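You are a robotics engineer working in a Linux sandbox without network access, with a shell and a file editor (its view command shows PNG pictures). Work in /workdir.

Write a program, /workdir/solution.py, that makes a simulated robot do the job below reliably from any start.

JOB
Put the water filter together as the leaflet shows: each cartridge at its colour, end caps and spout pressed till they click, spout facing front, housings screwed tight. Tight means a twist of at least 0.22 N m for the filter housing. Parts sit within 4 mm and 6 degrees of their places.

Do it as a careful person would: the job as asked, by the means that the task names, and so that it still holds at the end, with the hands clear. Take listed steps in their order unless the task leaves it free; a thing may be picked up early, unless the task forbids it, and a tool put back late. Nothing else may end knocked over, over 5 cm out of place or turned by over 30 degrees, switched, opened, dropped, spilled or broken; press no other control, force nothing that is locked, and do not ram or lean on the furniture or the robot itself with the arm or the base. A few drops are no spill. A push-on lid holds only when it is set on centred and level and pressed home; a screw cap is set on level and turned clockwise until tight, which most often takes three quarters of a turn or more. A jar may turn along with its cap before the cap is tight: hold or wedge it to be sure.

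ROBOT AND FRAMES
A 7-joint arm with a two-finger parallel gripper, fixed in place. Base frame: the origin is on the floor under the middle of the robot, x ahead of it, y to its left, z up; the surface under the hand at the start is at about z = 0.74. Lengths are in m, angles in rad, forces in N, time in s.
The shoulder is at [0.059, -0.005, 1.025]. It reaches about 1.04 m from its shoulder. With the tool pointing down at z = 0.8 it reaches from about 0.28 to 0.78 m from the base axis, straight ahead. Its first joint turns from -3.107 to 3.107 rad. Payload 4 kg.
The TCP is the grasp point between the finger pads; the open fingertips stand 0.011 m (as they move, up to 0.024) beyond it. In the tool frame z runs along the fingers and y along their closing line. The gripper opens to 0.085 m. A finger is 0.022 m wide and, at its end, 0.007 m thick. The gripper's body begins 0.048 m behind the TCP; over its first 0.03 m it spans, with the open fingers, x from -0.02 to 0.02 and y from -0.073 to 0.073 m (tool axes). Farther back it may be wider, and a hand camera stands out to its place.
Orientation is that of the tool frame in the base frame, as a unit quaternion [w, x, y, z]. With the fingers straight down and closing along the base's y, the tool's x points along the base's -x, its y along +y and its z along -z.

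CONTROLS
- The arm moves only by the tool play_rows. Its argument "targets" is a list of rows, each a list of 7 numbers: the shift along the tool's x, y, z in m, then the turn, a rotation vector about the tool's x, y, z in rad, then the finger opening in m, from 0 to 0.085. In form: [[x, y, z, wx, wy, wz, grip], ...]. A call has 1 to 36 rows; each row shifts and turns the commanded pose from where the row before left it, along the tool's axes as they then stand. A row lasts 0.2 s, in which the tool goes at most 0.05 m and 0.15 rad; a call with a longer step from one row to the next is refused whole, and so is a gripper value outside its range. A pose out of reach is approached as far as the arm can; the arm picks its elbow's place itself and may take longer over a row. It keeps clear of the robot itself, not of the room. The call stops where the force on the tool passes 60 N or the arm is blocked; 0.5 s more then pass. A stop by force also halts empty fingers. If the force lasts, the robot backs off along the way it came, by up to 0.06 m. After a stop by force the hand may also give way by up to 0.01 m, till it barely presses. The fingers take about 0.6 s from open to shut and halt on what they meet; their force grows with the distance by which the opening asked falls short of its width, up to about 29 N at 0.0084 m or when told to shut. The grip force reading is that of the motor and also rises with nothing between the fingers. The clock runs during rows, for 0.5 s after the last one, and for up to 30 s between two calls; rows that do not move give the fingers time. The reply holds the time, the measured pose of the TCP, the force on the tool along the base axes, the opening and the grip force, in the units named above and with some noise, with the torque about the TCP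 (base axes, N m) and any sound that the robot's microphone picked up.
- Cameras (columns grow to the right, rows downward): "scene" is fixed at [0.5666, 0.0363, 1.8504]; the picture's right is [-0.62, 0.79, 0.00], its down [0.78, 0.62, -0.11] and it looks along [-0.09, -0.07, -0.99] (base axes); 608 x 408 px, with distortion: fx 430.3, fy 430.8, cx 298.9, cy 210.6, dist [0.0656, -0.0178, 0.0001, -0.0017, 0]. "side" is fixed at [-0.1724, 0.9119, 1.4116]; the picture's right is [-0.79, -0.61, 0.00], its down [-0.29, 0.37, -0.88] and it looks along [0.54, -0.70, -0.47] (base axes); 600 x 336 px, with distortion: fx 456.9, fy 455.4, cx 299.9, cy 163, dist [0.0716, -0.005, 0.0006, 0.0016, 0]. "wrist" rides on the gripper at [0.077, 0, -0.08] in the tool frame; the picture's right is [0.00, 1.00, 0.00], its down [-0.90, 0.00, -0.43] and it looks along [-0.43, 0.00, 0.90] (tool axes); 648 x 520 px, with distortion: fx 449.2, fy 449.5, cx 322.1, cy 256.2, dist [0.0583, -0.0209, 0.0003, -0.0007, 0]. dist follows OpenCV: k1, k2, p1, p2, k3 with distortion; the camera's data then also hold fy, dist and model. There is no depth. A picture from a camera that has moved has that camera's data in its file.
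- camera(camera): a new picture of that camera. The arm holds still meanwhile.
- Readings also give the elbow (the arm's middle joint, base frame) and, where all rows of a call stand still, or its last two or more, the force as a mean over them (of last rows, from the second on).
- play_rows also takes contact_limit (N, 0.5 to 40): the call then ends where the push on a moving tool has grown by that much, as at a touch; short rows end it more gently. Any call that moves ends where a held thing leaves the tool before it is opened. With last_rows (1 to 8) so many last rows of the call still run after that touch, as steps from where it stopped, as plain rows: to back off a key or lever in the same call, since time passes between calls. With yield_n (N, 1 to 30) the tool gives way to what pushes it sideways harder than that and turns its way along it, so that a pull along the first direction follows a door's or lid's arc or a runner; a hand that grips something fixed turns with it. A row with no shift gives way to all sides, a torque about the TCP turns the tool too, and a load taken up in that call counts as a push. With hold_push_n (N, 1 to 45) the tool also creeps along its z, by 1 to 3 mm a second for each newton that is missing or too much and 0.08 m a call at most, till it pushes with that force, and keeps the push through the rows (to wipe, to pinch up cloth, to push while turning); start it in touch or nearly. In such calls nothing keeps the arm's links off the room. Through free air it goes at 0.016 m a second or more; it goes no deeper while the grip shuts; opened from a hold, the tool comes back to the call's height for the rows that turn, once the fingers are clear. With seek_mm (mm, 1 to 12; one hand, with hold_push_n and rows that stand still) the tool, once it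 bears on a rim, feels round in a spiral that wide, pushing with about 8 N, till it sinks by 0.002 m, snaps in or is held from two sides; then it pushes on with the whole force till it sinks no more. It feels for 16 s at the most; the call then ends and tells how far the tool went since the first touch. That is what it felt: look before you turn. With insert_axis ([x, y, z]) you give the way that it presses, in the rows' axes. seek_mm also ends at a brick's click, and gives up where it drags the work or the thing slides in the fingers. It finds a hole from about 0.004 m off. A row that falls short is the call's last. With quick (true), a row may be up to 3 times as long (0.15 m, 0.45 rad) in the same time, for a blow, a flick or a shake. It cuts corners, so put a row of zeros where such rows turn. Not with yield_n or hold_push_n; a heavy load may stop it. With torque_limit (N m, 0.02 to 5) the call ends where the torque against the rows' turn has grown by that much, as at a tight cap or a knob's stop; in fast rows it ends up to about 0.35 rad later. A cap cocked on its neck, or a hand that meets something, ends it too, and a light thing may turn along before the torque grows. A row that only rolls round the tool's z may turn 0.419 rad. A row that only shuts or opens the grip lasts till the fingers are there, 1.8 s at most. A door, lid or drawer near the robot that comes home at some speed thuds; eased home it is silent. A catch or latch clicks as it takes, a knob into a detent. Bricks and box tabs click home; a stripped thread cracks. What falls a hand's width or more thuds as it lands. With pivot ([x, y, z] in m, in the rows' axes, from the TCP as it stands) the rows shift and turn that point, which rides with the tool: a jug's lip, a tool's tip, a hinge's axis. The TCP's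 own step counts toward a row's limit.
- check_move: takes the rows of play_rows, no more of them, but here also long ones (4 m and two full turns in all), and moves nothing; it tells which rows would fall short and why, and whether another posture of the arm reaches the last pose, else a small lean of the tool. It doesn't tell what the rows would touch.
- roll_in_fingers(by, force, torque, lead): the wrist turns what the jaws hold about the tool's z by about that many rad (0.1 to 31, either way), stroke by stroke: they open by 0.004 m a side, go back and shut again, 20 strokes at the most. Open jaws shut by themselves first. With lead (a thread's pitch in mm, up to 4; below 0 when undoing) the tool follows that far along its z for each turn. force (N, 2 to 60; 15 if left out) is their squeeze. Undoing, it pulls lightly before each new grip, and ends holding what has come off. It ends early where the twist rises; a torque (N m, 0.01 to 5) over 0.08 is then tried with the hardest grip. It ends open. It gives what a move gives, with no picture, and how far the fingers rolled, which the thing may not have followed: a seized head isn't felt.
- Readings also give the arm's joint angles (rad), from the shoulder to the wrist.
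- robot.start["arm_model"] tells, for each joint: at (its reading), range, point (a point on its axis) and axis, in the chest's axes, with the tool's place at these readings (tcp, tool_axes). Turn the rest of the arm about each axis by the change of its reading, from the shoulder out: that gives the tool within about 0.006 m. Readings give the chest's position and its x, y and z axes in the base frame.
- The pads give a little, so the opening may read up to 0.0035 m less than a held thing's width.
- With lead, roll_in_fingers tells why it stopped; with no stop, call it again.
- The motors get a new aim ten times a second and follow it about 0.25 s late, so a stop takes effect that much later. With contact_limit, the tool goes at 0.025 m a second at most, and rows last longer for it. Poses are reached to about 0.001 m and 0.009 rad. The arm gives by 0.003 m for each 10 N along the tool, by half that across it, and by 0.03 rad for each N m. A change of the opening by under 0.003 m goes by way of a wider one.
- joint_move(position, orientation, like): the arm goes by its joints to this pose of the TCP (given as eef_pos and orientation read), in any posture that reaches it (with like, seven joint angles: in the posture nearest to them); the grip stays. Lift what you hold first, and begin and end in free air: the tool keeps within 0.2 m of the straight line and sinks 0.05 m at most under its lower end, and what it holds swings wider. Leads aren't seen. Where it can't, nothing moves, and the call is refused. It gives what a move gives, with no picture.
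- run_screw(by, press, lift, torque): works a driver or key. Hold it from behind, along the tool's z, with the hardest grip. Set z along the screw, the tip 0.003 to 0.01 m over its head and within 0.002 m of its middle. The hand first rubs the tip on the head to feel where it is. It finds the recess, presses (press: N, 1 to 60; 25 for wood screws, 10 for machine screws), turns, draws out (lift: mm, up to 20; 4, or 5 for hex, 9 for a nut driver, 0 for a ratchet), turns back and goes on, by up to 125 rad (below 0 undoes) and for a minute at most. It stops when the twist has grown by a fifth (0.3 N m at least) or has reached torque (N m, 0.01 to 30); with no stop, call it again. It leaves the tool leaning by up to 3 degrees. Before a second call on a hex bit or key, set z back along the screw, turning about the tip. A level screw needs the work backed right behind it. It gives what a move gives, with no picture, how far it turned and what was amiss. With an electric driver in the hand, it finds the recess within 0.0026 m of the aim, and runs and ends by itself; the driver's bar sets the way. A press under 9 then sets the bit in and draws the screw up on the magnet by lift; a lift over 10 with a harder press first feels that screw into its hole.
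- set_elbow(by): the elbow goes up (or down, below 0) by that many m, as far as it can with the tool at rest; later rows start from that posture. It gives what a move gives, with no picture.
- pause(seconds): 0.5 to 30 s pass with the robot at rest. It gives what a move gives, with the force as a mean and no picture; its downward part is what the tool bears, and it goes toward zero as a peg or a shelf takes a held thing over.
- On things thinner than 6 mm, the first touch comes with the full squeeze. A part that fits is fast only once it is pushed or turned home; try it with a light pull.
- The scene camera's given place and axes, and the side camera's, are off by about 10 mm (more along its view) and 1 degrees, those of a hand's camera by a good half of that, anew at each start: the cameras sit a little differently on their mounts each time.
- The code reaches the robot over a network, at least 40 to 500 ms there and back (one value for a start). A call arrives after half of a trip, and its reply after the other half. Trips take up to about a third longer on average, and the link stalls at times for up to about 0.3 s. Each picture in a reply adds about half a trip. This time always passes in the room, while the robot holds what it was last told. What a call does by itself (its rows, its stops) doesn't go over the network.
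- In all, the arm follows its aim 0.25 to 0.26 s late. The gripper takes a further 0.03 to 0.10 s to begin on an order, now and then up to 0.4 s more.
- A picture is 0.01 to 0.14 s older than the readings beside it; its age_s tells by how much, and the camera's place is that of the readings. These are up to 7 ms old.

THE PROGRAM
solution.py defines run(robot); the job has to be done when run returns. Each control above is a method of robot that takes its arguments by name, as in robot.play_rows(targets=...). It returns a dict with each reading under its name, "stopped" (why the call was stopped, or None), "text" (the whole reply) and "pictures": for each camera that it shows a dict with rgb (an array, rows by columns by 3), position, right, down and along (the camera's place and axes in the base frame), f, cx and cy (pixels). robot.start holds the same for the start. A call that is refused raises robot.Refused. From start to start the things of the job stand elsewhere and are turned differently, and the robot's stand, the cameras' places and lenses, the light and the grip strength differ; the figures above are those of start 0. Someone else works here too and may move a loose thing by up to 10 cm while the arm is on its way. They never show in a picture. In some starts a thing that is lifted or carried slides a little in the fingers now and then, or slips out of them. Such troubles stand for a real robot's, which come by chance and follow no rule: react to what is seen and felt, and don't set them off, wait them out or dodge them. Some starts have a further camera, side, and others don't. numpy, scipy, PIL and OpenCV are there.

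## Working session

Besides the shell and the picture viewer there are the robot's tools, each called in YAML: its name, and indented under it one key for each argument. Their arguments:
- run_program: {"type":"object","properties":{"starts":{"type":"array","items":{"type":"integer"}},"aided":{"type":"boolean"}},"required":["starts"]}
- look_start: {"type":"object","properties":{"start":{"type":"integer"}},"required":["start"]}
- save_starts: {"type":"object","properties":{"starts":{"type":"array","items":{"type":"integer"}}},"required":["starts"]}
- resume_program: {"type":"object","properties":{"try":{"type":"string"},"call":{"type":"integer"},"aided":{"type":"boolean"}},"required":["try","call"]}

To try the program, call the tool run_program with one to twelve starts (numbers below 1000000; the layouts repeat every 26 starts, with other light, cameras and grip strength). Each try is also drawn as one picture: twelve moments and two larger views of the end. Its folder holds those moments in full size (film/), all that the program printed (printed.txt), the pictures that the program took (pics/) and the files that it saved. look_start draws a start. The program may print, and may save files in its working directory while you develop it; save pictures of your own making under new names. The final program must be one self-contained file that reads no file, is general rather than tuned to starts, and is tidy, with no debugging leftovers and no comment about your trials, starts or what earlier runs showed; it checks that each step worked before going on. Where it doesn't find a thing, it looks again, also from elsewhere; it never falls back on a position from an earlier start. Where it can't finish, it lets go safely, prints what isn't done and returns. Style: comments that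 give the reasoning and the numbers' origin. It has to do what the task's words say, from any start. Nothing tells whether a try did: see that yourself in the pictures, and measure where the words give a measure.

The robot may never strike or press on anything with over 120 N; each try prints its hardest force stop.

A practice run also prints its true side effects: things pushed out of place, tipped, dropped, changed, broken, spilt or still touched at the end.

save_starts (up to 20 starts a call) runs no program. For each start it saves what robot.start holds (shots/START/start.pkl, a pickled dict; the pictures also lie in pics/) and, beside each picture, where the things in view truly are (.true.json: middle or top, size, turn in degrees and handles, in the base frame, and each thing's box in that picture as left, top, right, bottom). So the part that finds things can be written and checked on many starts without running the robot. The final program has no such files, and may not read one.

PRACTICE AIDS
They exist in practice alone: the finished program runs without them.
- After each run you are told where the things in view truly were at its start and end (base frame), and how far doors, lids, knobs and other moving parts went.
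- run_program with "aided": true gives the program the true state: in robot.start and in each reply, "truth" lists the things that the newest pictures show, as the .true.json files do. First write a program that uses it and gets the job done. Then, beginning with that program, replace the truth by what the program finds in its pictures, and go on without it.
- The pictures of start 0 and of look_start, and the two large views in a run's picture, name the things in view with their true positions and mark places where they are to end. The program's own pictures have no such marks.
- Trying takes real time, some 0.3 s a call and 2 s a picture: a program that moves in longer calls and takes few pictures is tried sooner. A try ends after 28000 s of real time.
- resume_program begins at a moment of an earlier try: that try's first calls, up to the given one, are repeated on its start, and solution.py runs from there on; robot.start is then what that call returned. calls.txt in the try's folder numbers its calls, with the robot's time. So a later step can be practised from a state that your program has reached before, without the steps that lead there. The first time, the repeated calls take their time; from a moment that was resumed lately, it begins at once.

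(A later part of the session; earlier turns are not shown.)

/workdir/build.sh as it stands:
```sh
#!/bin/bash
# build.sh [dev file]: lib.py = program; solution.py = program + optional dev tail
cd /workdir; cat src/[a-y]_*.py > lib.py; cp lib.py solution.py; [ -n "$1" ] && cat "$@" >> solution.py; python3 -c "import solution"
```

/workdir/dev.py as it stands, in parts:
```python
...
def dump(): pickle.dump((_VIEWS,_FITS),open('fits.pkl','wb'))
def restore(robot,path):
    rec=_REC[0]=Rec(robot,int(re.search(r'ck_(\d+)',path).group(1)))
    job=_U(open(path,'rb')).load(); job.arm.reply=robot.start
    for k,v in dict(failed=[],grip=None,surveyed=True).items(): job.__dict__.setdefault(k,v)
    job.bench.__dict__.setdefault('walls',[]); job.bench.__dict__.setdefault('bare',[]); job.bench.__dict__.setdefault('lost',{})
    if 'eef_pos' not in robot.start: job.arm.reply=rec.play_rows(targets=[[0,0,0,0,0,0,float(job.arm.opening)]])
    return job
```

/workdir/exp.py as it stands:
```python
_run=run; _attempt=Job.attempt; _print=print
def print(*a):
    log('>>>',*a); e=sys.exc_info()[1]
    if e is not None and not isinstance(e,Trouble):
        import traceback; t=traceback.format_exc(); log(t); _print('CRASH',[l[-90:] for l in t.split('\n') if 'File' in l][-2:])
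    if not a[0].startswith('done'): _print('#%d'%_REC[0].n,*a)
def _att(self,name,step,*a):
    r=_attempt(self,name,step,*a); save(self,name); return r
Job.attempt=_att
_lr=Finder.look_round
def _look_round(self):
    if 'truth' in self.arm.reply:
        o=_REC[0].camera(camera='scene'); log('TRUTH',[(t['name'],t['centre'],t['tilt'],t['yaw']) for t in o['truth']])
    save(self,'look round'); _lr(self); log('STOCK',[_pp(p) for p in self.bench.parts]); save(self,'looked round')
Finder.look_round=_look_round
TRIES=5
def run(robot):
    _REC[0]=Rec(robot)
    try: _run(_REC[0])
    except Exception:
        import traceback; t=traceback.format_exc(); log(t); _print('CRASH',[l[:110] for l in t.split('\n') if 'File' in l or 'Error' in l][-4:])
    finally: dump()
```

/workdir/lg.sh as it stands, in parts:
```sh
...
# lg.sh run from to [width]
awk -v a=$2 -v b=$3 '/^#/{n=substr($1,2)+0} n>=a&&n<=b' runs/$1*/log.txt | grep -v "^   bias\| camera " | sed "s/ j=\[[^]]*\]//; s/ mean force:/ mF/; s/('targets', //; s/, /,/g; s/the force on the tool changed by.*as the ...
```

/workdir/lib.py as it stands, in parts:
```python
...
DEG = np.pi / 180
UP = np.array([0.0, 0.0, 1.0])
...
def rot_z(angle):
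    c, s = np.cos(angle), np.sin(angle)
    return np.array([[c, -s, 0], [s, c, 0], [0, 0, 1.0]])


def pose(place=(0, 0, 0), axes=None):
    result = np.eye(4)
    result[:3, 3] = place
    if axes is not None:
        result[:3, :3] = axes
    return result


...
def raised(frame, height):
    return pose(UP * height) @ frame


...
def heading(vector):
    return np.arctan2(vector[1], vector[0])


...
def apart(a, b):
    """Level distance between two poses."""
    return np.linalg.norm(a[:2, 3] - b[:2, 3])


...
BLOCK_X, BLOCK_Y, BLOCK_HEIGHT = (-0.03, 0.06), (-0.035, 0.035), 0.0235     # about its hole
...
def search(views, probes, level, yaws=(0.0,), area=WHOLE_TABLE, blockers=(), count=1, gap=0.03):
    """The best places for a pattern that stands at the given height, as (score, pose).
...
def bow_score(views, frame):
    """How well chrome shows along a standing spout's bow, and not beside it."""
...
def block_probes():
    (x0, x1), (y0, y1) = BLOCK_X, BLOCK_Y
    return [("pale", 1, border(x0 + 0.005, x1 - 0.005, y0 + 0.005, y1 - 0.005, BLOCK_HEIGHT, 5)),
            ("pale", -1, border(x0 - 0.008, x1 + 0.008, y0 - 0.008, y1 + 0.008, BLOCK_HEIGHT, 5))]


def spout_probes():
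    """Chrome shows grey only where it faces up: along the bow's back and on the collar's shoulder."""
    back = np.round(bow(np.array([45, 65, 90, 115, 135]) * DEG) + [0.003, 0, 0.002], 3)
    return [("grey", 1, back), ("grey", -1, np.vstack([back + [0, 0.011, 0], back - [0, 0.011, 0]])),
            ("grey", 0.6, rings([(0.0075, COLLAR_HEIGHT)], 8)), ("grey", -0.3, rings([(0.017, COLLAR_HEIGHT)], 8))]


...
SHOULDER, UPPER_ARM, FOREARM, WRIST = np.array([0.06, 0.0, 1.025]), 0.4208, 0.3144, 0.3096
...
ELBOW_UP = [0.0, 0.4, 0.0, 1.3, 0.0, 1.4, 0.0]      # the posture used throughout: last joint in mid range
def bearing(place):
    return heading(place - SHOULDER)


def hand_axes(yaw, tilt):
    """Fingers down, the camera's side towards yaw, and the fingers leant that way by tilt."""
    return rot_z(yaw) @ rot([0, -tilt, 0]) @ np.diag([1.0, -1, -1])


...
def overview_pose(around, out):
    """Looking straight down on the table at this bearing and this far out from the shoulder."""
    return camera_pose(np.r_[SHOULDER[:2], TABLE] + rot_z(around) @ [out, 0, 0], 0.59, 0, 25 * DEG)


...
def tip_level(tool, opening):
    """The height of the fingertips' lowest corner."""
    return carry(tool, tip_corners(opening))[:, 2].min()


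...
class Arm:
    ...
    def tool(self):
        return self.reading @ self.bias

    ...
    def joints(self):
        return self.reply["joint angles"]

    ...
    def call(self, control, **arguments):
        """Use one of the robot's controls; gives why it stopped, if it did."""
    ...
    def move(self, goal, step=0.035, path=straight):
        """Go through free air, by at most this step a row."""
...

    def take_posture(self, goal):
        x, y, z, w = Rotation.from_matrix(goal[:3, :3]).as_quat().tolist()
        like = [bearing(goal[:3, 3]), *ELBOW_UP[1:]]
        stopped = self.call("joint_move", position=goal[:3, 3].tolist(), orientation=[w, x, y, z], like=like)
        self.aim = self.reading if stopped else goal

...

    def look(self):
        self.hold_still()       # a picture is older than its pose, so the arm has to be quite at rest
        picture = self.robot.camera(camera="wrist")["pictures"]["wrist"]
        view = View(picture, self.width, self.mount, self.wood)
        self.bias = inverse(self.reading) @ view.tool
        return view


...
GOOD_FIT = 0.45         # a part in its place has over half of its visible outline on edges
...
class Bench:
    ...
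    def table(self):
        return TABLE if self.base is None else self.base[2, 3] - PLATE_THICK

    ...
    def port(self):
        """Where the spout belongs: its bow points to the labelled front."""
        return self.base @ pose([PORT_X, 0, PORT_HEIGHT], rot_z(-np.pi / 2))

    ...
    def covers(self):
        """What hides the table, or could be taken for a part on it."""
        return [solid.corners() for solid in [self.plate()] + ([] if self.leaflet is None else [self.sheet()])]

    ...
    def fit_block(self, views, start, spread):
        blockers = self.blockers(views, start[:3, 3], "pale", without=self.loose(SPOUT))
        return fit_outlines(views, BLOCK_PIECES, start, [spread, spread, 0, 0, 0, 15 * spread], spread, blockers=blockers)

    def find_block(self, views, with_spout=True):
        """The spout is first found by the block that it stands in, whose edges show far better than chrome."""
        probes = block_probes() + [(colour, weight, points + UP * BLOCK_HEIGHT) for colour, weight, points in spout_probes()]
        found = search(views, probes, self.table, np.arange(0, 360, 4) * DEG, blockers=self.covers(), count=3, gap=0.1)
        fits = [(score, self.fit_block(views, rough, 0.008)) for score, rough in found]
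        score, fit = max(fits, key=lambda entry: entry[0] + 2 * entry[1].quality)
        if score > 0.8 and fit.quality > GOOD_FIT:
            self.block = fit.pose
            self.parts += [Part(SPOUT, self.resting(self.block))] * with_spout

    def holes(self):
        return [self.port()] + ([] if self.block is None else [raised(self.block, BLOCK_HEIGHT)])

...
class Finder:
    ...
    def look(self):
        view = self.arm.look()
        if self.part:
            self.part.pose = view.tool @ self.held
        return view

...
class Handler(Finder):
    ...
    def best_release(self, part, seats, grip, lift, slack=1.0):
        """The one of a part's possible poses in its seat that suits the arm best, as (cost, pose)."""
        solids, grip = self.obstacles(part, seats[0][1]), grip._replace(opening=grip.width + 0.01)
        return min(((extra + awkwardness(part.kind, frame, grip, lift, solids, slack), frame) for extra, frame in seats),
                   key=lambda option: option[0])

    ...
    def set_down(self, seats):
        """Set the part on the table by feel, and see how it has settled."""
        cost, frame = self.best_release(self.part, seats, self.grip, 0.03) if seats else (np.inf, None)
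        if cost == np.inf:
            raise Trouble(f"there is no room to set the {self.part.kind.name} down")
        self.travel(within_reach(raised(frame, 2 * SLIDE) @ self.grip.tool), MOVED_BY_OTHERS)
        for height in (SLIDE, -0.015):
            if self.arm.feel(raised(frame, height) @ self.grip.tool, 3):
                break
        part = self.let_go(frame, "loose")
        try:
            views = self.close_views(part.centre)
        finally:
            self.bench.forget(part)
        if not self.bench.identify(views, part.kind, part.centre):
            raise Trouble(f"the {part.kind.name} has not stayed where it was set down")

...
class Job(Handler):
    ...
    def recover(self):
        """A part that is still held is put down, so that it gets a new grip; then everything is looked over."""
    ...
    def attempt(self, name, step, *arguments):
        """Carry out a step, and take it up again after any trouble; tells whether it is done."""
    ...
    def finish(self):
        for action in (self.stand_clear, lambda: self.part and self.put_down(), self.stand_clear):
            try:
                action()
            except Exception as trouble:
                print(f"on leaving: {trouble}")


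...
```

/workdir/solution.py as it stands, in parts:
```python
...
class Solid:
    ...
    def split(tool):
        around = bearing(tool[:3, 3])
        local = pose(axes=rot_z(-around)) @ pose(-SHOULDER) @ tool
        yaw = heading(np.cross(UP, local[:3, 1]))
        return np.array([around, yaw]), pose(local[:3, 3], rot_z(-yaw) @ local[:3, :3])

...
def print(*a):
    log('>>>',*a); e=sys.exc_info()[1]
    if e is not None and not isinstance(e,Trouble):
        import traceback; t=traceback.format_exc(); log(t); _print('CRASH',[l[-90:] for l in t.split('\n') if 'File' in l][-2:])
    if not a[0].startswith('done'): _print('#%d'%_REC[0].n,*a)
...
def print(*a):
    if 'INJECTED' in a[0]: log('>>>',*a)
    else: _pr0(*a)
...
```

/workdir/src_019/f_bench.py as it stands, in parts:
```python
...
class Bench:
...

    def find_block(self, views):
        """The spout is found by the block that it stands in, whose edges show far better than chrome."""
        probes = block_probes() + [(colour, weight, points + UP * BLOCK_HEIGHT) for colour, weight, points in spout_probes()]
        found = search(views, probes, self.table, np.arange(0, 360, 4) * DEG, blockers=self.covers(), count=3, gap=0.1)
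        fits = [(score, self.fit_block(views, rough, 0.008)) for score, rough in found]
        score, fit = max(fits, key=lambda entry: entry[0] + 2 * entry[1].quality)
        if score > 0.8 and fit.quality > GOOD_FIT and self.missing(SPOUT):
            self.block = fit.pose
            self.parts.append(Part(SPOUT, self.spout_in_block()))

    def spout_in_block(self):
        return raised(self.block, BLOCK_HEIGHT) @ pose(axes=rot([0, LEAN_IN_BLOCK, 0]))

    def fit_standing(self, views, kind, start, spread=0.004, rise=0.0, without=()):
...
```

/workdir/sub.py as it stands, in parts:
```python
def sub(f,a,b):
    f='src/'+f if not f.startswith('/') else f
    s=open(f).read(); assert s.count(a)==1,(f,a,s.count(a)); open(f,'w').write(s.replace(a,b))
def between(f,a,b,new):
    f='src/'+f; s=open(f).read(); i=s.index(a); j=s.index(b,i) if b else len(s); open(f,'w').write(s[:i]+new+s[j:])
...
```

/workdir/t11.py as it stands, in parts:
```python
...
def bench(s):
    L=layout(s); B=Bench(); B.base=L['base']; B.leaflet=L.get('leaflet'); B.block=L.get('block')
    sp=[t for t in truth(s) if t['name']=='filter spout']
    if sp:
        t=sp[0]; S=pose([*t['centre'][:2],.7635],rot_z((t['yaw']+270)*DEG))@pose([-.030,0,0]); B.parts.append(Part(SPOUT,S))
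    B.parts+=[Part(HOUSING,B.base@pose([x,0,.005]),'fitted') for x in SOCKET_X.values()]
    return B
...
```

```bash
cd /workdir; cp -r src src_028; cat > e3.py <<'E'
from sub import *
between(E,'    def take_posture(self, goal):','    def look(self):','''    def take_posture(self, goal, like):
        x, y, z, w = Rotation.from_matrix(goal[:3, :3]).as_quat().tolist()
        stopped = self.call("joint_move", position=goal[:3, 3].tolist(), orientation=[w, x, y, z], like=[*map(float, like)])
        self.aim = self.reading if stopped else goal

    def untwist(self):
        """A change of posture swings the hand about, so it is made well over all things on the table."""
        with suppress(Trouble):
            self.move(raised(self.ordered, max(0.02, 1.12 - self.tool[2, 3])))
        around = np.clip(bearing(self.tool[:3, 3]), -0.6, 0.6)
        elbow_up = [around, *ELBOW_UP[1:]]
        # A flipped wrist would swing too far for one move, so it is first set in line with the forearm and rolled round there.
        in_line = pose(SHOULDER + rot_z(around) @ [0.703, 0, 0.332], hand_axes(around, 1.44))
        stages = [(in_line, self.joints), (in_line, elbow_up)] if self.joints[5] < 0 else []
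        for goal, like in stages + [(overview_pose(around, 0.6), elbow_up)]:
            with suppress(Trouble):
                self.take_posture(goal, like)

''')
sub(H,'''        cost, frame = self.best_release(self.part, seats, self.grip, 0.03) if seats else (np.inf, None)
''','''        # Fingertips that reach under the part touch down first.
        seats = [(extra, raised(frame, max(0, self.bench.table - tip_level(frame @ self.grip.tool, self.grip.width)))) for extra, frame in seats]
        cost, frame = self.best_release(self.part, seats, self.grip, 0.03) if seats else (np.inf, None)
''')
between(F,'    def find_block(self','    def holes(self):','''    def find_block(self, views):
        """The spout is first found by the block that it stands in, whose edges show far better than chrome. Tells whether that was found."""
        probes = block_probes() + [(colour, weight, points + UP * BLOCK_HEIGHT) for colour, weight, points in spout_probes()]
        # An empty block looks the same either way round, so it is taken to have kept its direction.
        yaws = np.arange(0, 360, 4) * DEG if self.block is None else heading(self.block[:, 0]) + np.arange(-60, 61, 4) * DEG
        found = search(views, probes, self.table, yaws, blockers=self.covers(), count=3, gap=0.1)
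        fits = [(score, self.fit_block(views, rough, 0.008)) for score, rough in found]
        score, fit = max(fits, key=lambda entry: entry[0] + 2 * entry[1].quality)
        if score > 0.8 and fit.quality > GOOD_FIT:
            self.block = fit.pose
        return self.block is fit.pose

''')
E
cat sub.py; grep -n "find_block\|take_posture\|find_in_hole" src/*.py *.py | grep -v "^lib\|^solution\|^ex_lib\|^e3"
```

```text
def sub(f,a,b):
    f='src/'+f if not f.startswith('/') else f
    s=open(f).read(); assert s.count(a)==1,(f,a,s.count(a)); open(f,'w').write(s.replace(a,b))
def between(f,a,b,new):
    f='src/'+f; s=open(f).read(); i=s.index(a); j=s.index(b,i) if b else len(s); open(f,'w').write(s[:i]+new+s[j:])
A,B,C,D,E,F,G,H,I='a_geo.py b_parts.py c_see.py d_room.py e_arm.py f_bench.py g_find.py h_handle.py i_steps.py'.split()
src/e_arm.py:119:    def take_posture(self, goal):
src/e_arm.py:129:        self.take_posture(overview_pose(np.clip(bearing(self.tool[:3, 3]), -0.6, 0.6), 0.6))
src/f_bench.py:197:    def find_block(self, views, with_spout=True):
src/f_bench.py:210:    def find_in_hole(self, views, hole):
src/f_bench.py:270:            self.find_block(views) if kind is SPOUT else self.find_standing(views, kind)
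src/g_find.py:87:        bench.find_block(views)
src/g_find.py:124:            bench.find_block(views, with_spout=False)
src/g_find.py:127:                    bench.find_in_hole(self.close_views(carry(hole, UP * 0.1)), hole)
```

```bash
cd /workdir; python3 - <<'E'
s=open('e3.py').read()
i=s.index("between(F,")
s=s[:i]+'''sub(F,"""        found = search(views, probes, self.table, np.arange(0, 360, 4) * DEG, blockers=self.covers(), count=3, gap=0.1)
""","""        # An empty block looks the same either way round, so it is taken to have kept its direction.
        yaws = np.arange(0, 360, 4) * DEG if with_spout or self.block is None else heading(self.block[:, 0]) + np.arange(-88, 89, 4) * DEG
        found = search(views, probes, self.table, yaws, blockers=self.covers(), count=3, gap=0.1)
""")
sub(F,"""        score, frame = max(((bow_score(views, frame), frame)""","""        if apart(hole, self.port()) > 0.01:
            fit = self.fit_block(views, self.block, 0.005)
            self.block = fit.pose if fit.quality > GOOD_FIT else self.block
            hole = raised(self.block, BLOCK_HEIGHT)
        score, frame = max(((bow_score(views, frame), frame)""")
'''
open('e3.py','w').write(s)
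E
python3 e3.py && ./build.sh dev.py exp.py && ls runs/028_start15/ck_* runs/028_start5/ck_* | tr '\n' ' '; cat exp_sp.py; grep -n "checkpoint\|>>>" runs/028_start5/log.txt | head -20 | cut -c1-150
```

```text
runs/028_start15/ck_117.pkl runs/028_start15/ck_151.pkl runs/028_start15/ck_171.pkl runs/028_start15/ck_189.pkl runs/028_start15/ck_202.pkl runs/028_start15/ck_220.pkl runs/028_start15/ck_239.pkl runs/028_start15/ck_25.pkl runs/028_start15/ck_286.pkl runs/028_start15/ck_306.pkl runs/028_start15/ck_373.pkl runs/028_start15/ck_393.pkl runs/028_start15/ck_429.pkl runs/028_start15/ck_458.pkl runs/028_start15/ck_52.pkl runs/028_start15/ck_82.pkl runs/028_start5/ck_1106.pkl runs/028_start5/ck_1109.pkl runs/028_start5/ck_1233.pkl runs/028_start5/ck_142.pkl runs/028_start5/ck_171.pkl runs/028_start5/ck_176.pkl runs/028_start5/ck_203.pkl runs/028_start5/ck_208.pkl runs/028_start5/ck_23.pkl runs/028_start5/ck_235.pkl runs/028_start5/ck_240.pkl runs/028_start5/ck_249.pkl runs/028_start5/ck_275.pkl runs/028_start5/ck_286.pkl runs/028_start5/ck_313.pkl runs/028_start5/ck_347.pkl runs/028_start5/ck_380.pkl runs/028_start5/ck_398.pkl runs/028_start5/ck_481.pkl runs/028_start5/ck_53.pkl runs/028_start5/ck_575.pkl runs/028_start5/ck_595.pkl runs/028_start5/ck_72.pkl runs/028_start5/ck_721.pkl runs/028_start5/ck_724.pkl runs/028_start5/ck_850.pkl runs/028_start5/ck_853.pkl runs/028_start5/ck_90.pkl runs/028_start5/ck_979.pkl runs/028_start5/ck_982.pkl def _run(robot):
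    job=Job(robot)
    if job.attempt('set out',job.set_out): job.attempt('spout',job.fit_spout)
    job.finish()
55:>>> done: set out
56:=== checkpoint set out call 23
126:>>> done: gasket white
127:=== checkpoint gasket white call 53
169:>>> gasket black: a move was stopped: INJECTED drop
176:=== checkpoint look round call 72
228:=== checkpoint looked round call 90
336:>>> gasket black: the hand can't set the gasket down as it holds it
347:=== checkpoint look round call 142
421:=== checkpoint looked round call 171
422:>>> gasket black: the hand can't set the gasket down as it holds it
433:=== checkpoint look round call 176
504:=== checkpoint looked round call 203
505:>>> gasket black: the hand can't set the gasket down as it holds it
516:=== checkpoint look round call 208
587:=== checkpoint looked round call 235
588:>>> gasket black: the hand can't set the gasket down as it holds it
589:=== checkpoint gasket black call 235
600:=== checkpoint look round call 240
632:=== checkpoint looked round call 249
```

```bash
cd /workdir; cat > exp_r.py <<'E'
def run(robot):
    try:
        job=restore(robot,'/workdir/runs/028_start15/ck_458.pkl')
        job.attempt('spout',job.fit_spout); job.finish()
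    finally: dump()
E
./build.sh dev.py exp.py exp_r.py; tail -3 runs/028_start15/calls.txt | cut -c1-200; sed -n '/^#458/,$p' runs/028_start15/log.txt | cut -c1-200 | head
```

```text
465 1076.5 s play_rows
466 1081.0 s play_rows
467 1082.6 s play_rows
#458 1064.9  move<untwist<stand_clear 2 p=[546.6, 147.7, 1268.4] F=[0.2, 0.5, 0.0] M=[0.0, 0.05, -0.03] w=8.8/29 j=[0.7, 0.6, -0.2, 0.8, -2.1, -2.0, 1.5] 
   off [0.4, -0.4, -1.6] [0.8, 0.5, -1.5]
>>> spout: joint_move was refused: it found no way there; nothing moved
=== checkpoint spout call 458
#459 1066.9  feel<stand_clear<recover [('targets', 7), ('contact_limit', 5)] p=[546.4, 148.6, 1288.4] F=[0.4, -0.5, -0.6] M=[0.01, 0.0, -0.01] w=8.8/29 j=[0.7, 0.6, -0.2, 0.7, -2.0, -2.1, 1.6] 
   off [-0.2, 0.9, 0.0] [-1.5, 0.9, -0.8]
#460 1067.8  move<stand_clear<recover 2 p=[512.8, 113.4, 1298.1] F=[-0.6, 0.3, -0.3] M=[-0.01, 0.04, 0.01] w=8.8/28 j=[0.7, 0.5, -0.2, 0.9, -2.1, -2.0, 1.5] 
   off [0.2, -0.4, -0.3] [-0.8, -0.5, 1.5]
#461 1068.8  move<untwist<stand_clear 2 p=[475.8, 79.4, 1317.5] F=[0.7, 0.4, -1.2] M=[0.02, 0.02, -0.02] w=8.8/29 j=[0.7, 0.3, -0.2, 1.0, -2.1, -2.0, 1.5] 
   off [-0.0, 2.4, -0.8] [0.2, 0.1, -0.3]
```

resume_program:
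  try: "028_start15"
  call: 458
  aided: true

```text
start 15: the program ran to its end; ended at 1180 s after 53 calls; force stops 0; side effects: none; picture: runs/029_start15/film.png
truly, at the start (base frame, m): water filter base middle [0.549, 0.136, 0.763], turned 87.0 degrees; housing gasket middle [0.409, 0.553, 0.758], turned -63.0 degrees; sediment cartridge middle [0.796, 0.393, 0.786], turned 162.0 degrees; housing gasket middle [0.447, 0.477, 0.758], turned -63.0 degrees; carbon cartridge middle [0.717, 0.513, 0.786], turned -72.0 degrees; housing gasket middle [0.486, 0.402, 0.758], turned -63.0 degrees; mineral cartridge middle [0.679, 0.322, 0.786], turned -60.0 degrees; cartridge end cap middle [0.581, 0.531, 0.747], turned -94.0 degrees; filter housing middle [0.439, -0.116, 0.795], turned -64.0 degrees; cartridge end cap middle [0.603, 0.445, 0.747], turned -60.0 degrees; filter housing middle [0.516, -0.23, 0.795], turned -87.0 degrees; cartridge end cap middle [0.574, 0.387, 0.747], turned -57.0 degrees; filter housing middle [0.619, -0.146, 0.795], turned -83.0 degrees; filter spout middle [0.608, -0.282, 0.831], turned -93.0 degrees; gasket rest middle [0.447, 0.477, 0.748], turned -63.0 degrees
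truly, at the end (base frame, m): water filter base middle [0.551, 0.134, 0.763], turned 85.0 degrees; housing gasket middle [0.557, 0.21, 0.77], turned -82.0 degrees; sediment cartridge middle [0.796, 0.393, 0.786], turned 162.0 degrees; housing gasket middle [0.55, 0.122, 0.77], turned -37.0 degrees; carbon cartridge middle [0.717, 0.513, 0.786], turned -72.0 degrees; housing gasket middle [0.542, 0.035, 0.77], turned -83.0 degrees; mineral cartridge middle [0.679, 0.322, 0.786], turned -60.0 degrees; cartridge end cap middle [0.581, 0.531, 0.747], turned -94.0 degrees; filter housing middle [0.542, 0.035, 0.828], turned -64.0 degrees; cartridge end cap middle [0.603, 0.445, 0.747], turned -60.0 degrees; filter housing middle [0.55, 0.122, 0.828], turned -68.0 degrees; cartridge end cap middle [0.574, 0.387, 0.747], turned -57.0 degrees; filter housing middle [0.557, 0.21, 0.828], turned -152.0 degrees; filter spout middle [0.59, 0.274, 0.854], turned 85.0 degrees; gasket rest middle [0.447, 0.477, 0.748], turned -63.0 degrees; water filter leaflet middle [0.821, 0.019, 0.873], turned -79.0 degrees
```

```bash
cd /workdir; grep "joint_move" runs/029_start15/log.txt | cut -c1-200; cat > exp_r.py <<'E'
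def run(robot):
    try:
        job=restore(robot,'/workdir/runs/028_start5/ck_142.pkl')
        job.recover(); job.attempt('gasket',job.fit_gasket,'black'); job.finish()
    finally: dump()
E
./build.sh dev.py exp.py exp_r.py; sed -n '/^#110 /,/^#142/p' runs/028_start5/log.txt | grep -v "^   off\|^   bias\| camera " | sed 's/ j=\[[^]]*\]//; s/the force on the tool changed by.*as the tool got/TOUCH/; s/mean force.*//' | cut -c1-190
```

```text
#461 1076.4 joint_move take_posture<untwist<travel [] p=[708.7, 270.9, 1357.6] F=[0.3, 1.3, -1.6] M=[0.01, -0.01, 0.0] w=8.7/29 j=[-0.4, 0.4, -1.2, 1.5, -1.4, -0.4, 1.8] 
#471 1105.6 joint_move take_posture<untwist<travel [] p=[667.9, 353.5, 1357.5] F=[0.3, 0.5, -0.2] M=[-0.03, -0.03, 0.03] w=8.7/29 j=[-0.2, 0.3, -1.0, 1.5, -1.5, -0.3, 1.7] 
#485 1146.8 joint_move take_posture<untwist<travel [] p=[678.4, 334.1, 1357.4] F=[-1.2, 0.2, 0.5] M=[-0.01, -0.01, -0.01] w=28.9/0 j=[-0.3, 0.4, -1.1, 1.5, -1.4, -0.3, 1.7] 
#486 1152.4 joint_move take_posture<untwist<travel [] p=[678.6, 334.5, 1357.2] F=[0.7, 0.0, 0.1] M=[0.02, -0.01, -0.02] w=28.9/0 j=[0.5, 0.2, -0.0, 1.5, -0.3, -0.0, 0.3] 
#487 1157.2 joint_move take_posture<untwist<travel [] p=[560.4, 270.1, 1224.9] F=[1.2, 0.2, -0.3] M=[0.03, -0.02, -0.03] w=28.9/0 j=[0.6, 0.3, 0.2, 1.0, -0.1, 1.4, 0.0] 
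#110 207.1  move<travel<look_at 5 p=[660.6, 85.2, 875.0] F=[-0.6, -0.1, -0.6] M=[0.0, 0.05, -0.03] w=68.4/0 
#111 212.6  move<travel<look_at 23 p=[666.3, 218.6, 945.9] F=[0.4, -0.3, -0.1] M=[0.02, 0.01, 0.03] w=68.4/0 
#112 213.6  hold_still<look<look 1 p=[666.3, 218.6, 945.7] F=[0.0, -0.9, 0.0] M=[-0.03, 0.0, 0.0] w=68.4/0 
#114 217.4  move<travel<look_at 13 p=[572.9, 131.8, 931.3] F=[-0.4, 0.5, -0.9] M=[0.02, -0.02, 0.03] w=68.4/0 
#115 219.5 set_elbow raise_elbow<travel<look_at [('by', 0.2)] p=[573.0, 132.0, 930.7] F=[0.5, 0.3, -0.1] M=[-0.02, 0.0, 0.02] w=68.4/0 out of reach, approached as far as the arm can: row 1
#116 220.5  hold_still<look<look 1 p=[573.0, 131.9, 930.7] F=[0.2, -0.2, 0.5] M=[0.02, -0.08, 0.01] w=68.4/0 
#118 224.3  move<travel<look_at 13 p=[705.6, 2.5, 945.1] F=[-0.2, -0.3, -0.5] M=[0.02, -0.01, 0.01] w=68.4/0 
#119 225.3  hold_still<look<look 1 p=[705.6, 2.4, 945.7] F=[-0.1, -0.1, 0.0] M=[0.01, -0.03, 0.04] w=68.4/0 
   identify gasket near [650.9, 104.2, 750.5]: gasket loose [651.0, 104.5, 742.6] L0 (1.5s)
   choose_grip gasket loose [452.3, 405.6, 758.5] L0 grip=[0.0, 0.0, 14.3] tilt=0 w=58 (0.2s)
#121 232.9  move<travel<take 22 p=[453.2, 405.4, 834.9] F=[0.9, -0.5, -0.4] M=[0.01, 0.0, 0.01] w=78.8/0 
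#122 233.9  hold_still<look<look 1 p=[453.5, 405.3, 835.1] F=[0.5, -0.7, 0.0] M=[0.03, 0.02, 0.01] w=78.8/0 
   fit 37 fit_in_place<refit red q=0.88 seen=1.00 at=[451.1, 404.7, 755.8] d=[-1.3, -0.9, 0.0] r=[0.0, 0.0, 0.0] 
   fit 38 fit_in_place<refit yellow q=0.00 seen=0.00 at=[649.8, 413.0, 739.8] d=[0.0, 0.0, 0.0] r=[0.0, 0.0, 0.0] 
   fit 39 fit_in_place<refit yellow q=0.00 seen=0.00 at=[542.0, 267.3, 739.8] d=[0.0, 0.0, 0.0] r=[0.0, 0.0, 0.0] 
#124 235.7  move<travel<take 3 p=[451.8, 403.8, 790.3] F=[0.2, 0.3, 0.5] M=[-0.03, -0.04, 0.01] w=78.8/0 
#125 236.7  hold_still<look<look 1 p=[451.9, 403.7, 790.2] F=[-0.7, 0.0, 0.4] M=[0.0, -0.02, -0.01] w=78.8/0 
   fit 40 fit_in_place<refit red q=0.98 seen=1.00 at=[451.2, 404.5, 755.8] d=[0.2, -0.2, 0.0] r=[0.0, 0.0, 0.0] 
   fit 41 fit_in_place<refit yellow q=0.00 seen=0.00 at=[649.8, 413.0, 739.8] d=[0.0, 0.0, 0.0] r=[0.0, 0.0, 0.0] 
   fit 42 fit_in_place<refit yellow q=0.00 seen=0.00 at=[542.0, 267.3, 739.8] d=[0.0, 0.0, 0.0] r=[0.0, 0.0, 0.0] 
#127 239.4  feel<take<pick [('targets', 7), ('contact_limit', 4)] p=[451.3, 404.0, 770.3] F=[0.0, 0.8, 0.7] M=[0.0, 0.0, 0.01] w=78.8/0 
#128 240.6  hold_still<set_fingers<grasp 1 p=[451.2, 404.0, 770.3] F=[0.1, -0.5, -0.4] M=[0.03, 0.03, 0.0] w=63.6/0 
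#129 242.3  hold_still<set_fingers<grasp 1 p=[451.2, 404.2, 770.4] F=[-0.4, 0.6, 0.5] M=[0.02, 0.02, 0.0] w=56.8/29 
#130 243.2  hold_still<look<look 1 p=[451.2, 404.2, 770.4] F=[-0.1, -0.2, 0.2] M=[0.02, 0.04, 0.01] w=56.8/29 
   fit 43 fit_held<grasp red q=0.99 seen=0.73 at=[450.9, 404.6, 755.8] d=[0.4, -0.1, 0.0] r=[-0.28, 0.23, -0.0] 
#132 245.5  move<pick<_pk 5 p=[451.5, 404.3, 789.9] F=[0.1, -0.4, 0.5] M=[-0.01, -0.03, 0.0] w=56.8/29 
#133 247.8  move<travel<line_up 6 p=[451.1, 404.1, 896.3] F=[-0.1, 1.1, -1.1] M=[-0.02, 0.0, -0.04] w=56.8/29 
#134 252.4  move<travel<line_up 19 p=[488.6, -11.6, 895.5] F=[-0.3, 0.6, -0.2] M=[0.0, -0.04, 0.02] w=56.3/28 
#135 254.0  move<travel<line_up 4 p=[488.4, -11.7, 840.2] F=[0.4, -0.6, 0.0] M=[0.0, -0.03, -0.01] w=56.3/28 
#136 254.9  hold_still<look<look 1 p=[488.4, -11.5, 840.6] F=[-0.1, 0.5, 1.0] M=[0.02, 0.0, 0.01] w=56.3/28 
   check_hold gasket True held=[0.3, -0.0, 4.4] L0.3 (0.3s)
   fit 44 fit_base<check_base grey q=0.99 seen=0.60 at=[489.1, -11.7, 767.8] d=[-0.5, -0.2, 0.0] r=[0.0, 0.0, 0.05] 
>>> gasket black: the hand can't set the gasket down as it holds it
#138 258.2  feel<stand_clear<recover [('targets', 7), ('contact_limit', 5)] p=[489.1, -11.0, 861.3] F=[-0.7, -0.6, 0.1] M=[0.0, -0.02, 0.0] w=56.3/28 
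#139 260.0  move<stand_clear<recover 5 p=[489.2, -11.4, 904.2] F=[-0.1, -1.1, -0.2] M=[-0.06, 0.03, 0.01] w=56.3/28 
#140 262.8  feel<stand_clear<recover [('targets', 7), ('contact_limit', 5)] p=[489.5, -11.0, 924.8] F=[0.3, -0.6, 0.0] M=[0.01, 0.0, -0.01] w=56.3/28 
#141 263.9  move<stand_clear<recover 2 p=[489.3, -10.8, 934.9] F=[0.7, 0.3, 0.5] M=[0.0, 0.0, -0.01] w=56.3/28 
```

resume_program:
  try: "028_start5"
  call: 142
  aided: true

```text
start 5: the program ran to its end; ended at 388 s after 75 calls; force stops 0; side effects: none; picture: runs/030_start5/film.png
truly, at the start (base frame, m): water filter base middle [0.479, -0.006, 0.763], turned 150.0 degrees; housing gasket middle [0.451, 0.404, 0.758], turned -102.0 degrees; sediment cartridge middle [0.711, 0.24, 0.786], turned -102.0 degrees; housing gasket middle [0.434, 0.321, 0.758], turned -102.0 degrees; carbon cartridge middle [0.789, 0.421, 0.786], turned -91.0 degrees; housing gasket middle [0.417, 0.238, 0.758], turned -102.0 degrees; mineral cartridge middle [0.551, 0.169, 0.786], turned -71.0 degrees; cartridge end cap middle [0.649, 0.411, 0.747], turned -53.0 degrees; filter housing middle [0.426, -0.199, 0.795], turned -60.0 degrees; cartridge end cap middle [0.653, 0.329, 0.747], turned -29.0 degrees; filter housing middle [0.419, -0.312, 0.795], turned 32.0 degrees; cartridge end cap middle [0.542, 0.266, 0.747], turned -66.0 degrees; filter housing middle [0.698, -0.234, 0.795], turned -83.0 degrees; filter spout middle [0.608, -0.42, 0.831], turned -91.0 degrees; gasket rest middle [0.434, 0.321, 0.748], turned -102.0 degrees
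truly, at the end (base frame, m): water filter base middle [0.479, -0.006, 0.763], turned 150.0 degrees; housing gasket middle [0.405, -0.493, 0.742], turned -161.0 degrees; sediment cartridge middle [0.711, 0.24, 0.786], turned -102.0 degrees; housing gasket middle [0.49, -0.012, 0.77], turned 162.0 degrees; carbon cartridge middle [0.789, 0.421, 0.786], turned -91.0 degrees; housing gasket middle [0.566, -0.055, 0.77], turned -117.0 degrees; mineral cartridge middle [0.551, 0.169, 0.786], turned -71.0 degrees; cartridge end cap middle [0.649, 0.411, 0.747], turned -53.0 degrees; filter housing middle [0.426, -0.199, 0.795], turned -60.0 degrees; cartridge end cap middle [0.653, 0.329, 0.747], turned -29.0 degrees; filter housing middle [0.419, -0.312, 0.795], turned 32.0 degrees; cartridge end cap middle [0.542, 0.266, 0.747], turned -66.0 degrees; filter housing middle [0.698, -0.234, 0.795], turned -83.0 degrees; filter spout middle [0.608, -0.42, 0.831], turned -91.0 degrees; gasket rest middle [0.434, 0.321, 0.748], turned -102.0 degrees; water filter leaflet middle [0.866, -0.054, 0.873], turned -92.0 degrees
```

```bash
cd /workdir; ./build.sh; cat > unused.py <<'E'
import ast,re,collections
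s=open('solution.py').read(); t=ast.parse(s)
names=collections.Counter(n.id for n in ast.walk(t) if isinstance(n,ast.Name) and isinstance(n.ctx,ast.Load))
attrs=collections.Counter(n.attr for n in ast.walk(t) if isinstance(n,ast.Attribute) and isinstance(n.ctx,ast.Load))
for n in ast.walk(t):
    if isinstance(n,(ast.FunctionDef,ast.ClassDef)) and not names[n.name] and not attrs[n.name]: print('unused def',n.name)
    if isinstance(n,ast.Attribute) and isinstance(n.ctx,ast.Store) and not attrs[n.attr]: print('unused attr',n.attr)
    if isinstance(n,ast.FunctionDef):
        ld={x.id for x in ast.walk(n) if isinstance(x,ast.Name) and isinstance(x.ctx,ast.Load)}
        for x in ast.walk(n):
            if isinstance(x,ast.Name) and isinstance(x.ctx,ast.Store) and x.id not in ld and x.id!='_': print('unused local',n.name,x.id)
            if isinstance(x,ast.arg) and x.arg not in ld and x.arg not in('self','_'): print('unused arg',n.name,x.arg)
for n in t.body:
    if isinstance(n,ast.Assign):
        for x in ast.walk(n):
            if isinstance(x,ast.Name) and isinstance(x.ctx,ast.Store) and not names[x.id]: print('unused global',x.id)
    if isinstance(n,(ast.Import,ast.ImportFrom)):
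        for a in n.names:
            if not names[a.asname or a.name]: print('unused import',a.name)
L=[len(l) for l in s.split('\n')]; print(len(L),{w:sum(l>w for l in L) for w in (100,120,130,140,150)})
E
python3 unused.py; python3 -c "import black" 2>&1 | tail -1; awk 'length>120{print FILENAME":"FNR}' src/*.py | cut -d: -f1 | uniq -c
```

```text
unused def run
unused attr size
2250 {100: 289, 120: 87, 130: 35, 140: 13, 150: 2}
ModuleNotFoundError: No module named 'black'
      3 src/b_parts.py
     11 src/c_see.py
      6 src/d_room.py
      3 src/e_arm.py
     34 src/f_bench.py
      2 src/g_find.py
     21 src/h_handle.py
      7 src/i_steps.py
```

```bash
cd /workdir; awk 'length>120{print FILENAME":"FNR":"$0}' src/*.py | sed 's/^src\/\(.\)_[a-z]*.py/\1/'
```

```text
b:91:        return np.vstack([rings([(COLLAR_RADIUS, z) for z in (0, COLLAR_HEIGHT)], 8), [[0, 0, -PEG_LENGTH]], spout_line(0.014)])
b:109:           (PAD_HALF, [(y + 0.0075, tip - 0.007), (y + 0.013, tip - 0.012), (y + 0.014, tip - 0.04), (y + 0.0075, tip - 0.04)]),
b:110:           (0.02, [(y, tip - 0.042), (y + 0.014, tip - 0.04), (y + 0.031, tip - 0.05), (0.074, -0.08), (0.06, -0.11), (0, -0.11)])]
c:74:            streaks = cv2.GaussianBlur(abs(cv2.GaussianBlur(shade, (0, 0), 0.7) - cv2.GaussianBlur(shade, (0, 0), 2.5)), (0, 0), 1.5)
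c:168:    return pixels + offset[:, None] * normals, drop[np.arange(len(best)), best] > (0.05 if colour in ("dark", "any") else 0.1)
c:195:        return pose(carry(start, pivot) + axes @ step[:3], rot(axes @ step[3:6]) @ start[:3, :3]) @ inverse(pose(pivot)), step[6:]
c:214:                shown = np.ones(len(points), bool) if on_hand or not len(points) else sample(mask, pixels[None])[0] > 0.5
c:232:    pad = np.vstack([lattice([-x, x], ys, [tip - z]) for x, z in ((PAD_HALF, 0.03), (PAD_HALF, 0.0033), (PAD_HALF - 0.0029, 0))])
c:251:        return [outline, top, Piece("any", rings(HOUSING_FOOT + kind.profile[-1:]), (-np.inf, HOUSING_FOOT[-1][1] + 0.001))]
c:338:    Its middle is over the origin and its lowest point at height 0. The heights are rounded, so that probes share their layers.
c:357:    return [(colour, weight, np.c_[points[:, :2], np.round(points[:, 2] / 0.004) * 0.004]) for colour, weight, points in probes], frame
c:367:            found += [(score, place @ frame) for score, place in search(views, probes, level, yaws, area, blockers, count)]
c:372:    """How well a housing's wall is blue and clear where it should be: its top band is 10 mm wider than its foot band."""
c:435:            ("red", 0.5, np.vstack([rings([(0.0265, REST_HEIGHT + 0.004)], 8) + [i * REST_PITCH, 0, 0] for i in (-1, 0, 1)]))]
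d:46:    near = [s for s in solids if np.linalg.norm(np.clip(s.frame[:3, 3], low, high) - s.frame[:3, 3]) < np.linalg.norm(s.half) + 0.05]
d:47:    return np.min([s.distance(spots).min(1) * (floor_gain if s.floor else 1) for s in near] + [np.full(len(tools), 0.05)], 0)
d:133:    The way across keeps 15 mm from the widened solids, with this much more room below. The ways up and down may come as near as
d:148:    """The tool pose from which the hand camera looks at a point, straight or from aside; yaw counts from the point's bearing."""
d:184:    return Grip(raised(tool, max(0, floor - tip_level(tool, kind.grip_width))), kind.grip_width, min(kind.grip_width + 0.02, OPEN))
d:201:        gaps = clearances([part.pose @ tool for tool in tools], fingers[fingers[:, 2] > tip - 0.03], solids) if tools else []
e:66:            rows = [[*map(float, step[:3, 3]), *map(float, rotvec(step[:3, :3])), float(self.opening)] for step in steps]
e:121:        stopped = self.call("joint_move", position=goal[:3, 3].tolist(), orientation=[w, x, y, z], like=[*map(float, like)])
e:130:        # A flipped wrist would swing too far for one move, so it is first set in line with the forearm and rolled round there.
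f:6:TRUE_WORTH = 1.15       # search score and fit add up to 1.3 or more for a true part, and to under 1 for shadows and the like
f:62:        """The spout in the port, turned from the front. At the end of the arm's reach it leans inwards, within the peg's play."""
f:79:        return belongs and part.upright and apart(part.pose, seat) < 0.004 and -0.003 < part.pose[2, 3] - seat[2, 3] < spare
f:82:        return next((p for p in self.parts if p.kind is kind and p.state == "fitted" and apart(p.pose, self.socket(colour)) < 0.01), None)
f:116:            solids += [self.sheet(), box(self.leaflet, (SHEET_BACK, SHEET_FOOT), (-SHEET_HALF, SHEET_HALF), (0, SHEET_HEIGHT))]
f:121:            solids += [box(self.rest @ pose([i * REST_PITCH, 0, 0]), (-RAILS_HALF, RAILS_HALF), (-REST_HALF[1], REST_HALF[1]),
f:145:        return fit_outlines(views, base_pieces(empty), start, [spread, spread, spread if mount is not None else 0, 0, 0, 5 * spread],
f:168:        fits = [self.fit_base([view], start, 0.01, 0.008) for start in (rough, rough @ pose([sum(PLATE_X), 0, 0], rot_z(np.pi)))]
f:180:        ends = [search(views, table_end_probes(), self.table, (yaw,), ((0.4, 0.7), ys))[0] for yaw, ys in ((0, (0.45, 0.9)), (np.pi, (-0.9, -0.45)))]
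f:184:        (score, place), = search(views, leaflet_probes(), self.table, np.arange(-60, 61, 3) * DEG, blockers=[self.plate().corners()])
f:195:        return fit_outlines(views, BLOCK_PIECES, start, [spread, spread, 0, 0, 0, 15 * spread], spread, blockers=blockers)
f:199:        probes = block_probes() + [(colour, weight, points + UP * BLOCK_HEIGHT) for colour, weight, points in spout_probes()]
f:201:        yaws = np.arange(0, 360, 4) * DEG if with_spout or self.block is None else heading(self.block[:, 0]) + np.arange(-88, 89, 4) * DEG
f:226:        return fit_outlines(views, part_pieces(part.kind, not part.upright), part.pose, [spread, spread, rise, 0, 0, 0], spread, blockers=blockers)
f:230:        return all(np.linalg.norm(part.centre - p.centre) > 0.025 for p in self.parts if p.kind is part.kind and p.state != "held")
f:236:            for score, rough in search(views, part_probes(kind), self.table + level, blockers=self.covers(), count=self.missing(kind) + 3):
f:242:            if worth > TRUE_WORTH and self.missing(kind) and all(apart(place, p.pose) > 0.8 * (kind.radius + p.kind.radius) for p in self.parts):
f:254:            return np.max([sample(v.colour("wood"), p) * sample(m, p) for v, m, p in zip(views, masks, pixels)], 0).mean()
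f:262:                        + 0.3 * abs(np.linalg.norm((spot - SHOULDER)[:2]) - 0.56) - min(0.15, *(s.distance(spot) for s in solids)))
f:265:            if len(spots) < count and min(s.distance(spot) for s in solids) > 0.07 and all(np.linalg.norm(spot - other) > 0.1 for other in spots):
f:280:        """Fit a loose part near where it was last seen; gives the fit, and corrects the part's place if that is good."""
f:300:        off_base = [view.clear([self.plate().corners(), *(solid.corners() for solid in self.necks())]) for view in views]
f:301:        hues = np.concatenate([view.colour("warmth")[(view.colour("white") > 0.9) & (off == 0)] for view, off in zip(views, off_base)])
f:303:            warmer = cv2.GaussianBlur(view.colour("warmth"), (0, 0), 1.5) - (np.percentile(hues, 35) if len(hues) else 0)
f:311:        blockers = self.covers()[1:] + self.bodies(p for p in self.parts if p.kind.colour == kind.colour or kind.colour in ("white", "black", "chrome"))
f:314:        for score, frame in search_tumbled(views, kind, self.table + np.array([0, PLATE_THICK / 2, PLATE_THICK]), attitudes, area, blockers, 3):
f:316:            if score > 0.25 and self.has_room(part) and all(np.linalg.norm(part.centre - place) > 0.06 for place in places):
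f:318:        # Chrome on white and white on white hardly show from afar, so the spot where a part was lost gets a look in any case.
f:324:        return [carry(self.base, [[*a, z], [*b, z], [*b, z]]) for a, b in zip(corners, np.roll(corners, 1, 0)) for z in (-0.001, 0.001 - PLATE_THICK)]
f:332:            fit = fit_outlines(views, part_pieces(kind, True), start, [0.006] * 3 + [0.2, 0.2, 0.2 * (kind is SPOUT)], 0.006,
f:339:        return fit_outlines(views, part_pieces(SPOUT), start, [0.004, 0.004, 0, 0, 0, 0.05], 0.004, blockers=blockers, pivot=middle(SPOUT))
f:345:            attitudes = [(pitch, side + roll) for pitch in (70, 90, 110) for side in (90, 270) for roll in (-40, -20, 0, 20, 40)]
f:352:        for score, frame in search_tumbled(views, kind, self.table + np.array(levels), attitudes, area, blockers + self.plate_edges() * (kind is SPOUT)):
f:362:                rank += 0.05 * (abs(np.sin(2 * lean(fit.pose))) < 0.2) + (0.3 * band_score(views, fit.pose) if kind is HOUSING else 0)
g:30:            a, b = route(arm.ordered, goal, points, bench.solids(), bench.solids(spare=spare), SLIDE if self.part else 0)
g:153:                if fit.seen > 0.15 and fit.quality < GOOD_FIT if part is target else fit.seen > 0.6 and fit.quality < 0.3:
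h:21:    resting = pose(UP * (lowest(kind, down) + 0.008 * (kind in (GASKET, SPOUT))) - axes @ middle(kind) * [1, 1, 0], axes)
h:43:        return self.bench.solids([part] + [p for p in self.bench.parts if p.state == "fitted" and apart(p.pose, frame) < 0.02])
h:48:        return min(((extra + awkwardness(part.kind, frame, grip, lift, solids, slack), frame) for extra, frame in seats),
h:52:        """The grip that suits both ends of the way best, and its seats. Of each option only the easiest grip is followed up."""
h:76:            return [(2 * tilt ** 2 + 10 * (yaw == 0 or tilt > 32 * DEG), [(0, top_grip(kind, yaw, tilt, 0))], lambda _: seats)
h:79:        return [(2 * tilt ** 2 + (floor > kind.tip_floor), [(0, top_grip(kind, yaw, tilt, floor)) for yaw in ALL_ROUND], lambda _: seats)
h:83:        """A fallen part is gripped across its axis, and the hand leans one way to take it and the other way to stand it up.
h:122:        """Where the spout can stand unlatched and be taken anew: in the port, unless its bow points at the housings, or in the block."""
h:129:        return [(extra, frame) for extra, frame in seats if any(awkwardness(SPOUT, frame, grip, SPOUT_LIFT, solids) < np.inf for grip in grips)]
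h:136:        stages = [(5 * bool(yaw) + 5 * abs(yaw), raised(bench.spout_seat(yaw), OVER_CATCH)) for yaw in np.linspace(off, 0, 2 + int(abs(off) / 0.1))]
h:146:        """Take up the nearest part of a kind, with a grip that will also do at its seat. A spout that was stood up in the port stays there."""
h:153:            grip, goals = self.choose_grip(part, self.upright_options(part, seats) if upright else self.righting_options(part), lift)
h:229:        """Flat pads keep a cylinder's attitude, and its weight only slides it down. A thin ring is free in every way."""
h:246:            others += [turned(start, middle(kind), self.grip.tool[:3, 1] * angle * DEG) for angle in (-36, -24, -12, 12, 24, 36)]
h:267:            if min(s.distance(np.array([stand[:3, 3], collar + 0.04 * sight, collar + 0.08 * sight])).min() for s in solids) > 0.025:
h:287:        fits = [fit_outlines([view], [COLLAR_TOP], turned(start, spot, [0, angle * DEG, 0]), [0, 0, 0, 0.015, 0.03, 0], 0.003,
h:300:            cost, frame = self.best_release(self.part, [(extra, base @ inverse(first) @ seat) for extra, seat in seats], self.grip, lift)
h:363:        seats = [(extra, raised(frame, max(0, self.bench.table - tip_level(frame @ self.grip.tool, self.grip.width)))) for extra, frame in seats]
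h:388:        """Stand the spout in a hole; lower() goes 4 mm further than it is told. Held by its bow, it may swing past the hole."""
h:407:        """Go straight up, which frees open fingers and a held part alike. A part that holds against a light pull is left."""
h:420:        low = tip_level(arm.tool, arm.width) if self.part is None else carry(arm.tool @ self.held, skin(self.part.kind))[:, 2].min()
i:33:        # The fingertips reach 5 mm or more under the ring, so it is let go some way over the plate, though well down on the neck.
i:53:        """A snap takes about 4 N; a part that stays silent gets 10 N. Tells whether there is a click more than before."""
i:61:        self.lower(frame, entry, lambda height: self.arm.clicks > before or height < entry - 0.0035 and self.press_till_click(before))
i:92:        """Take the housing anew, upright and on its axis, and turn it down till the twist has twice stopped the wrist."""
i:121:        Where no grip serves both at the block and facing front, it is set there facing another way, taken anew and turned.
i:130:                    raise Trouble(f"the spout has clicked in {bench.off_front(spout.pose) / DEG:.0f} degrees off the front")
i:199:    for name, step in (("gasket", job.fit_gasket), ("cartridge", job.fit_cartridge), ("end cap", job.fit_cap), ("housing", job.fit_housing)):
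```

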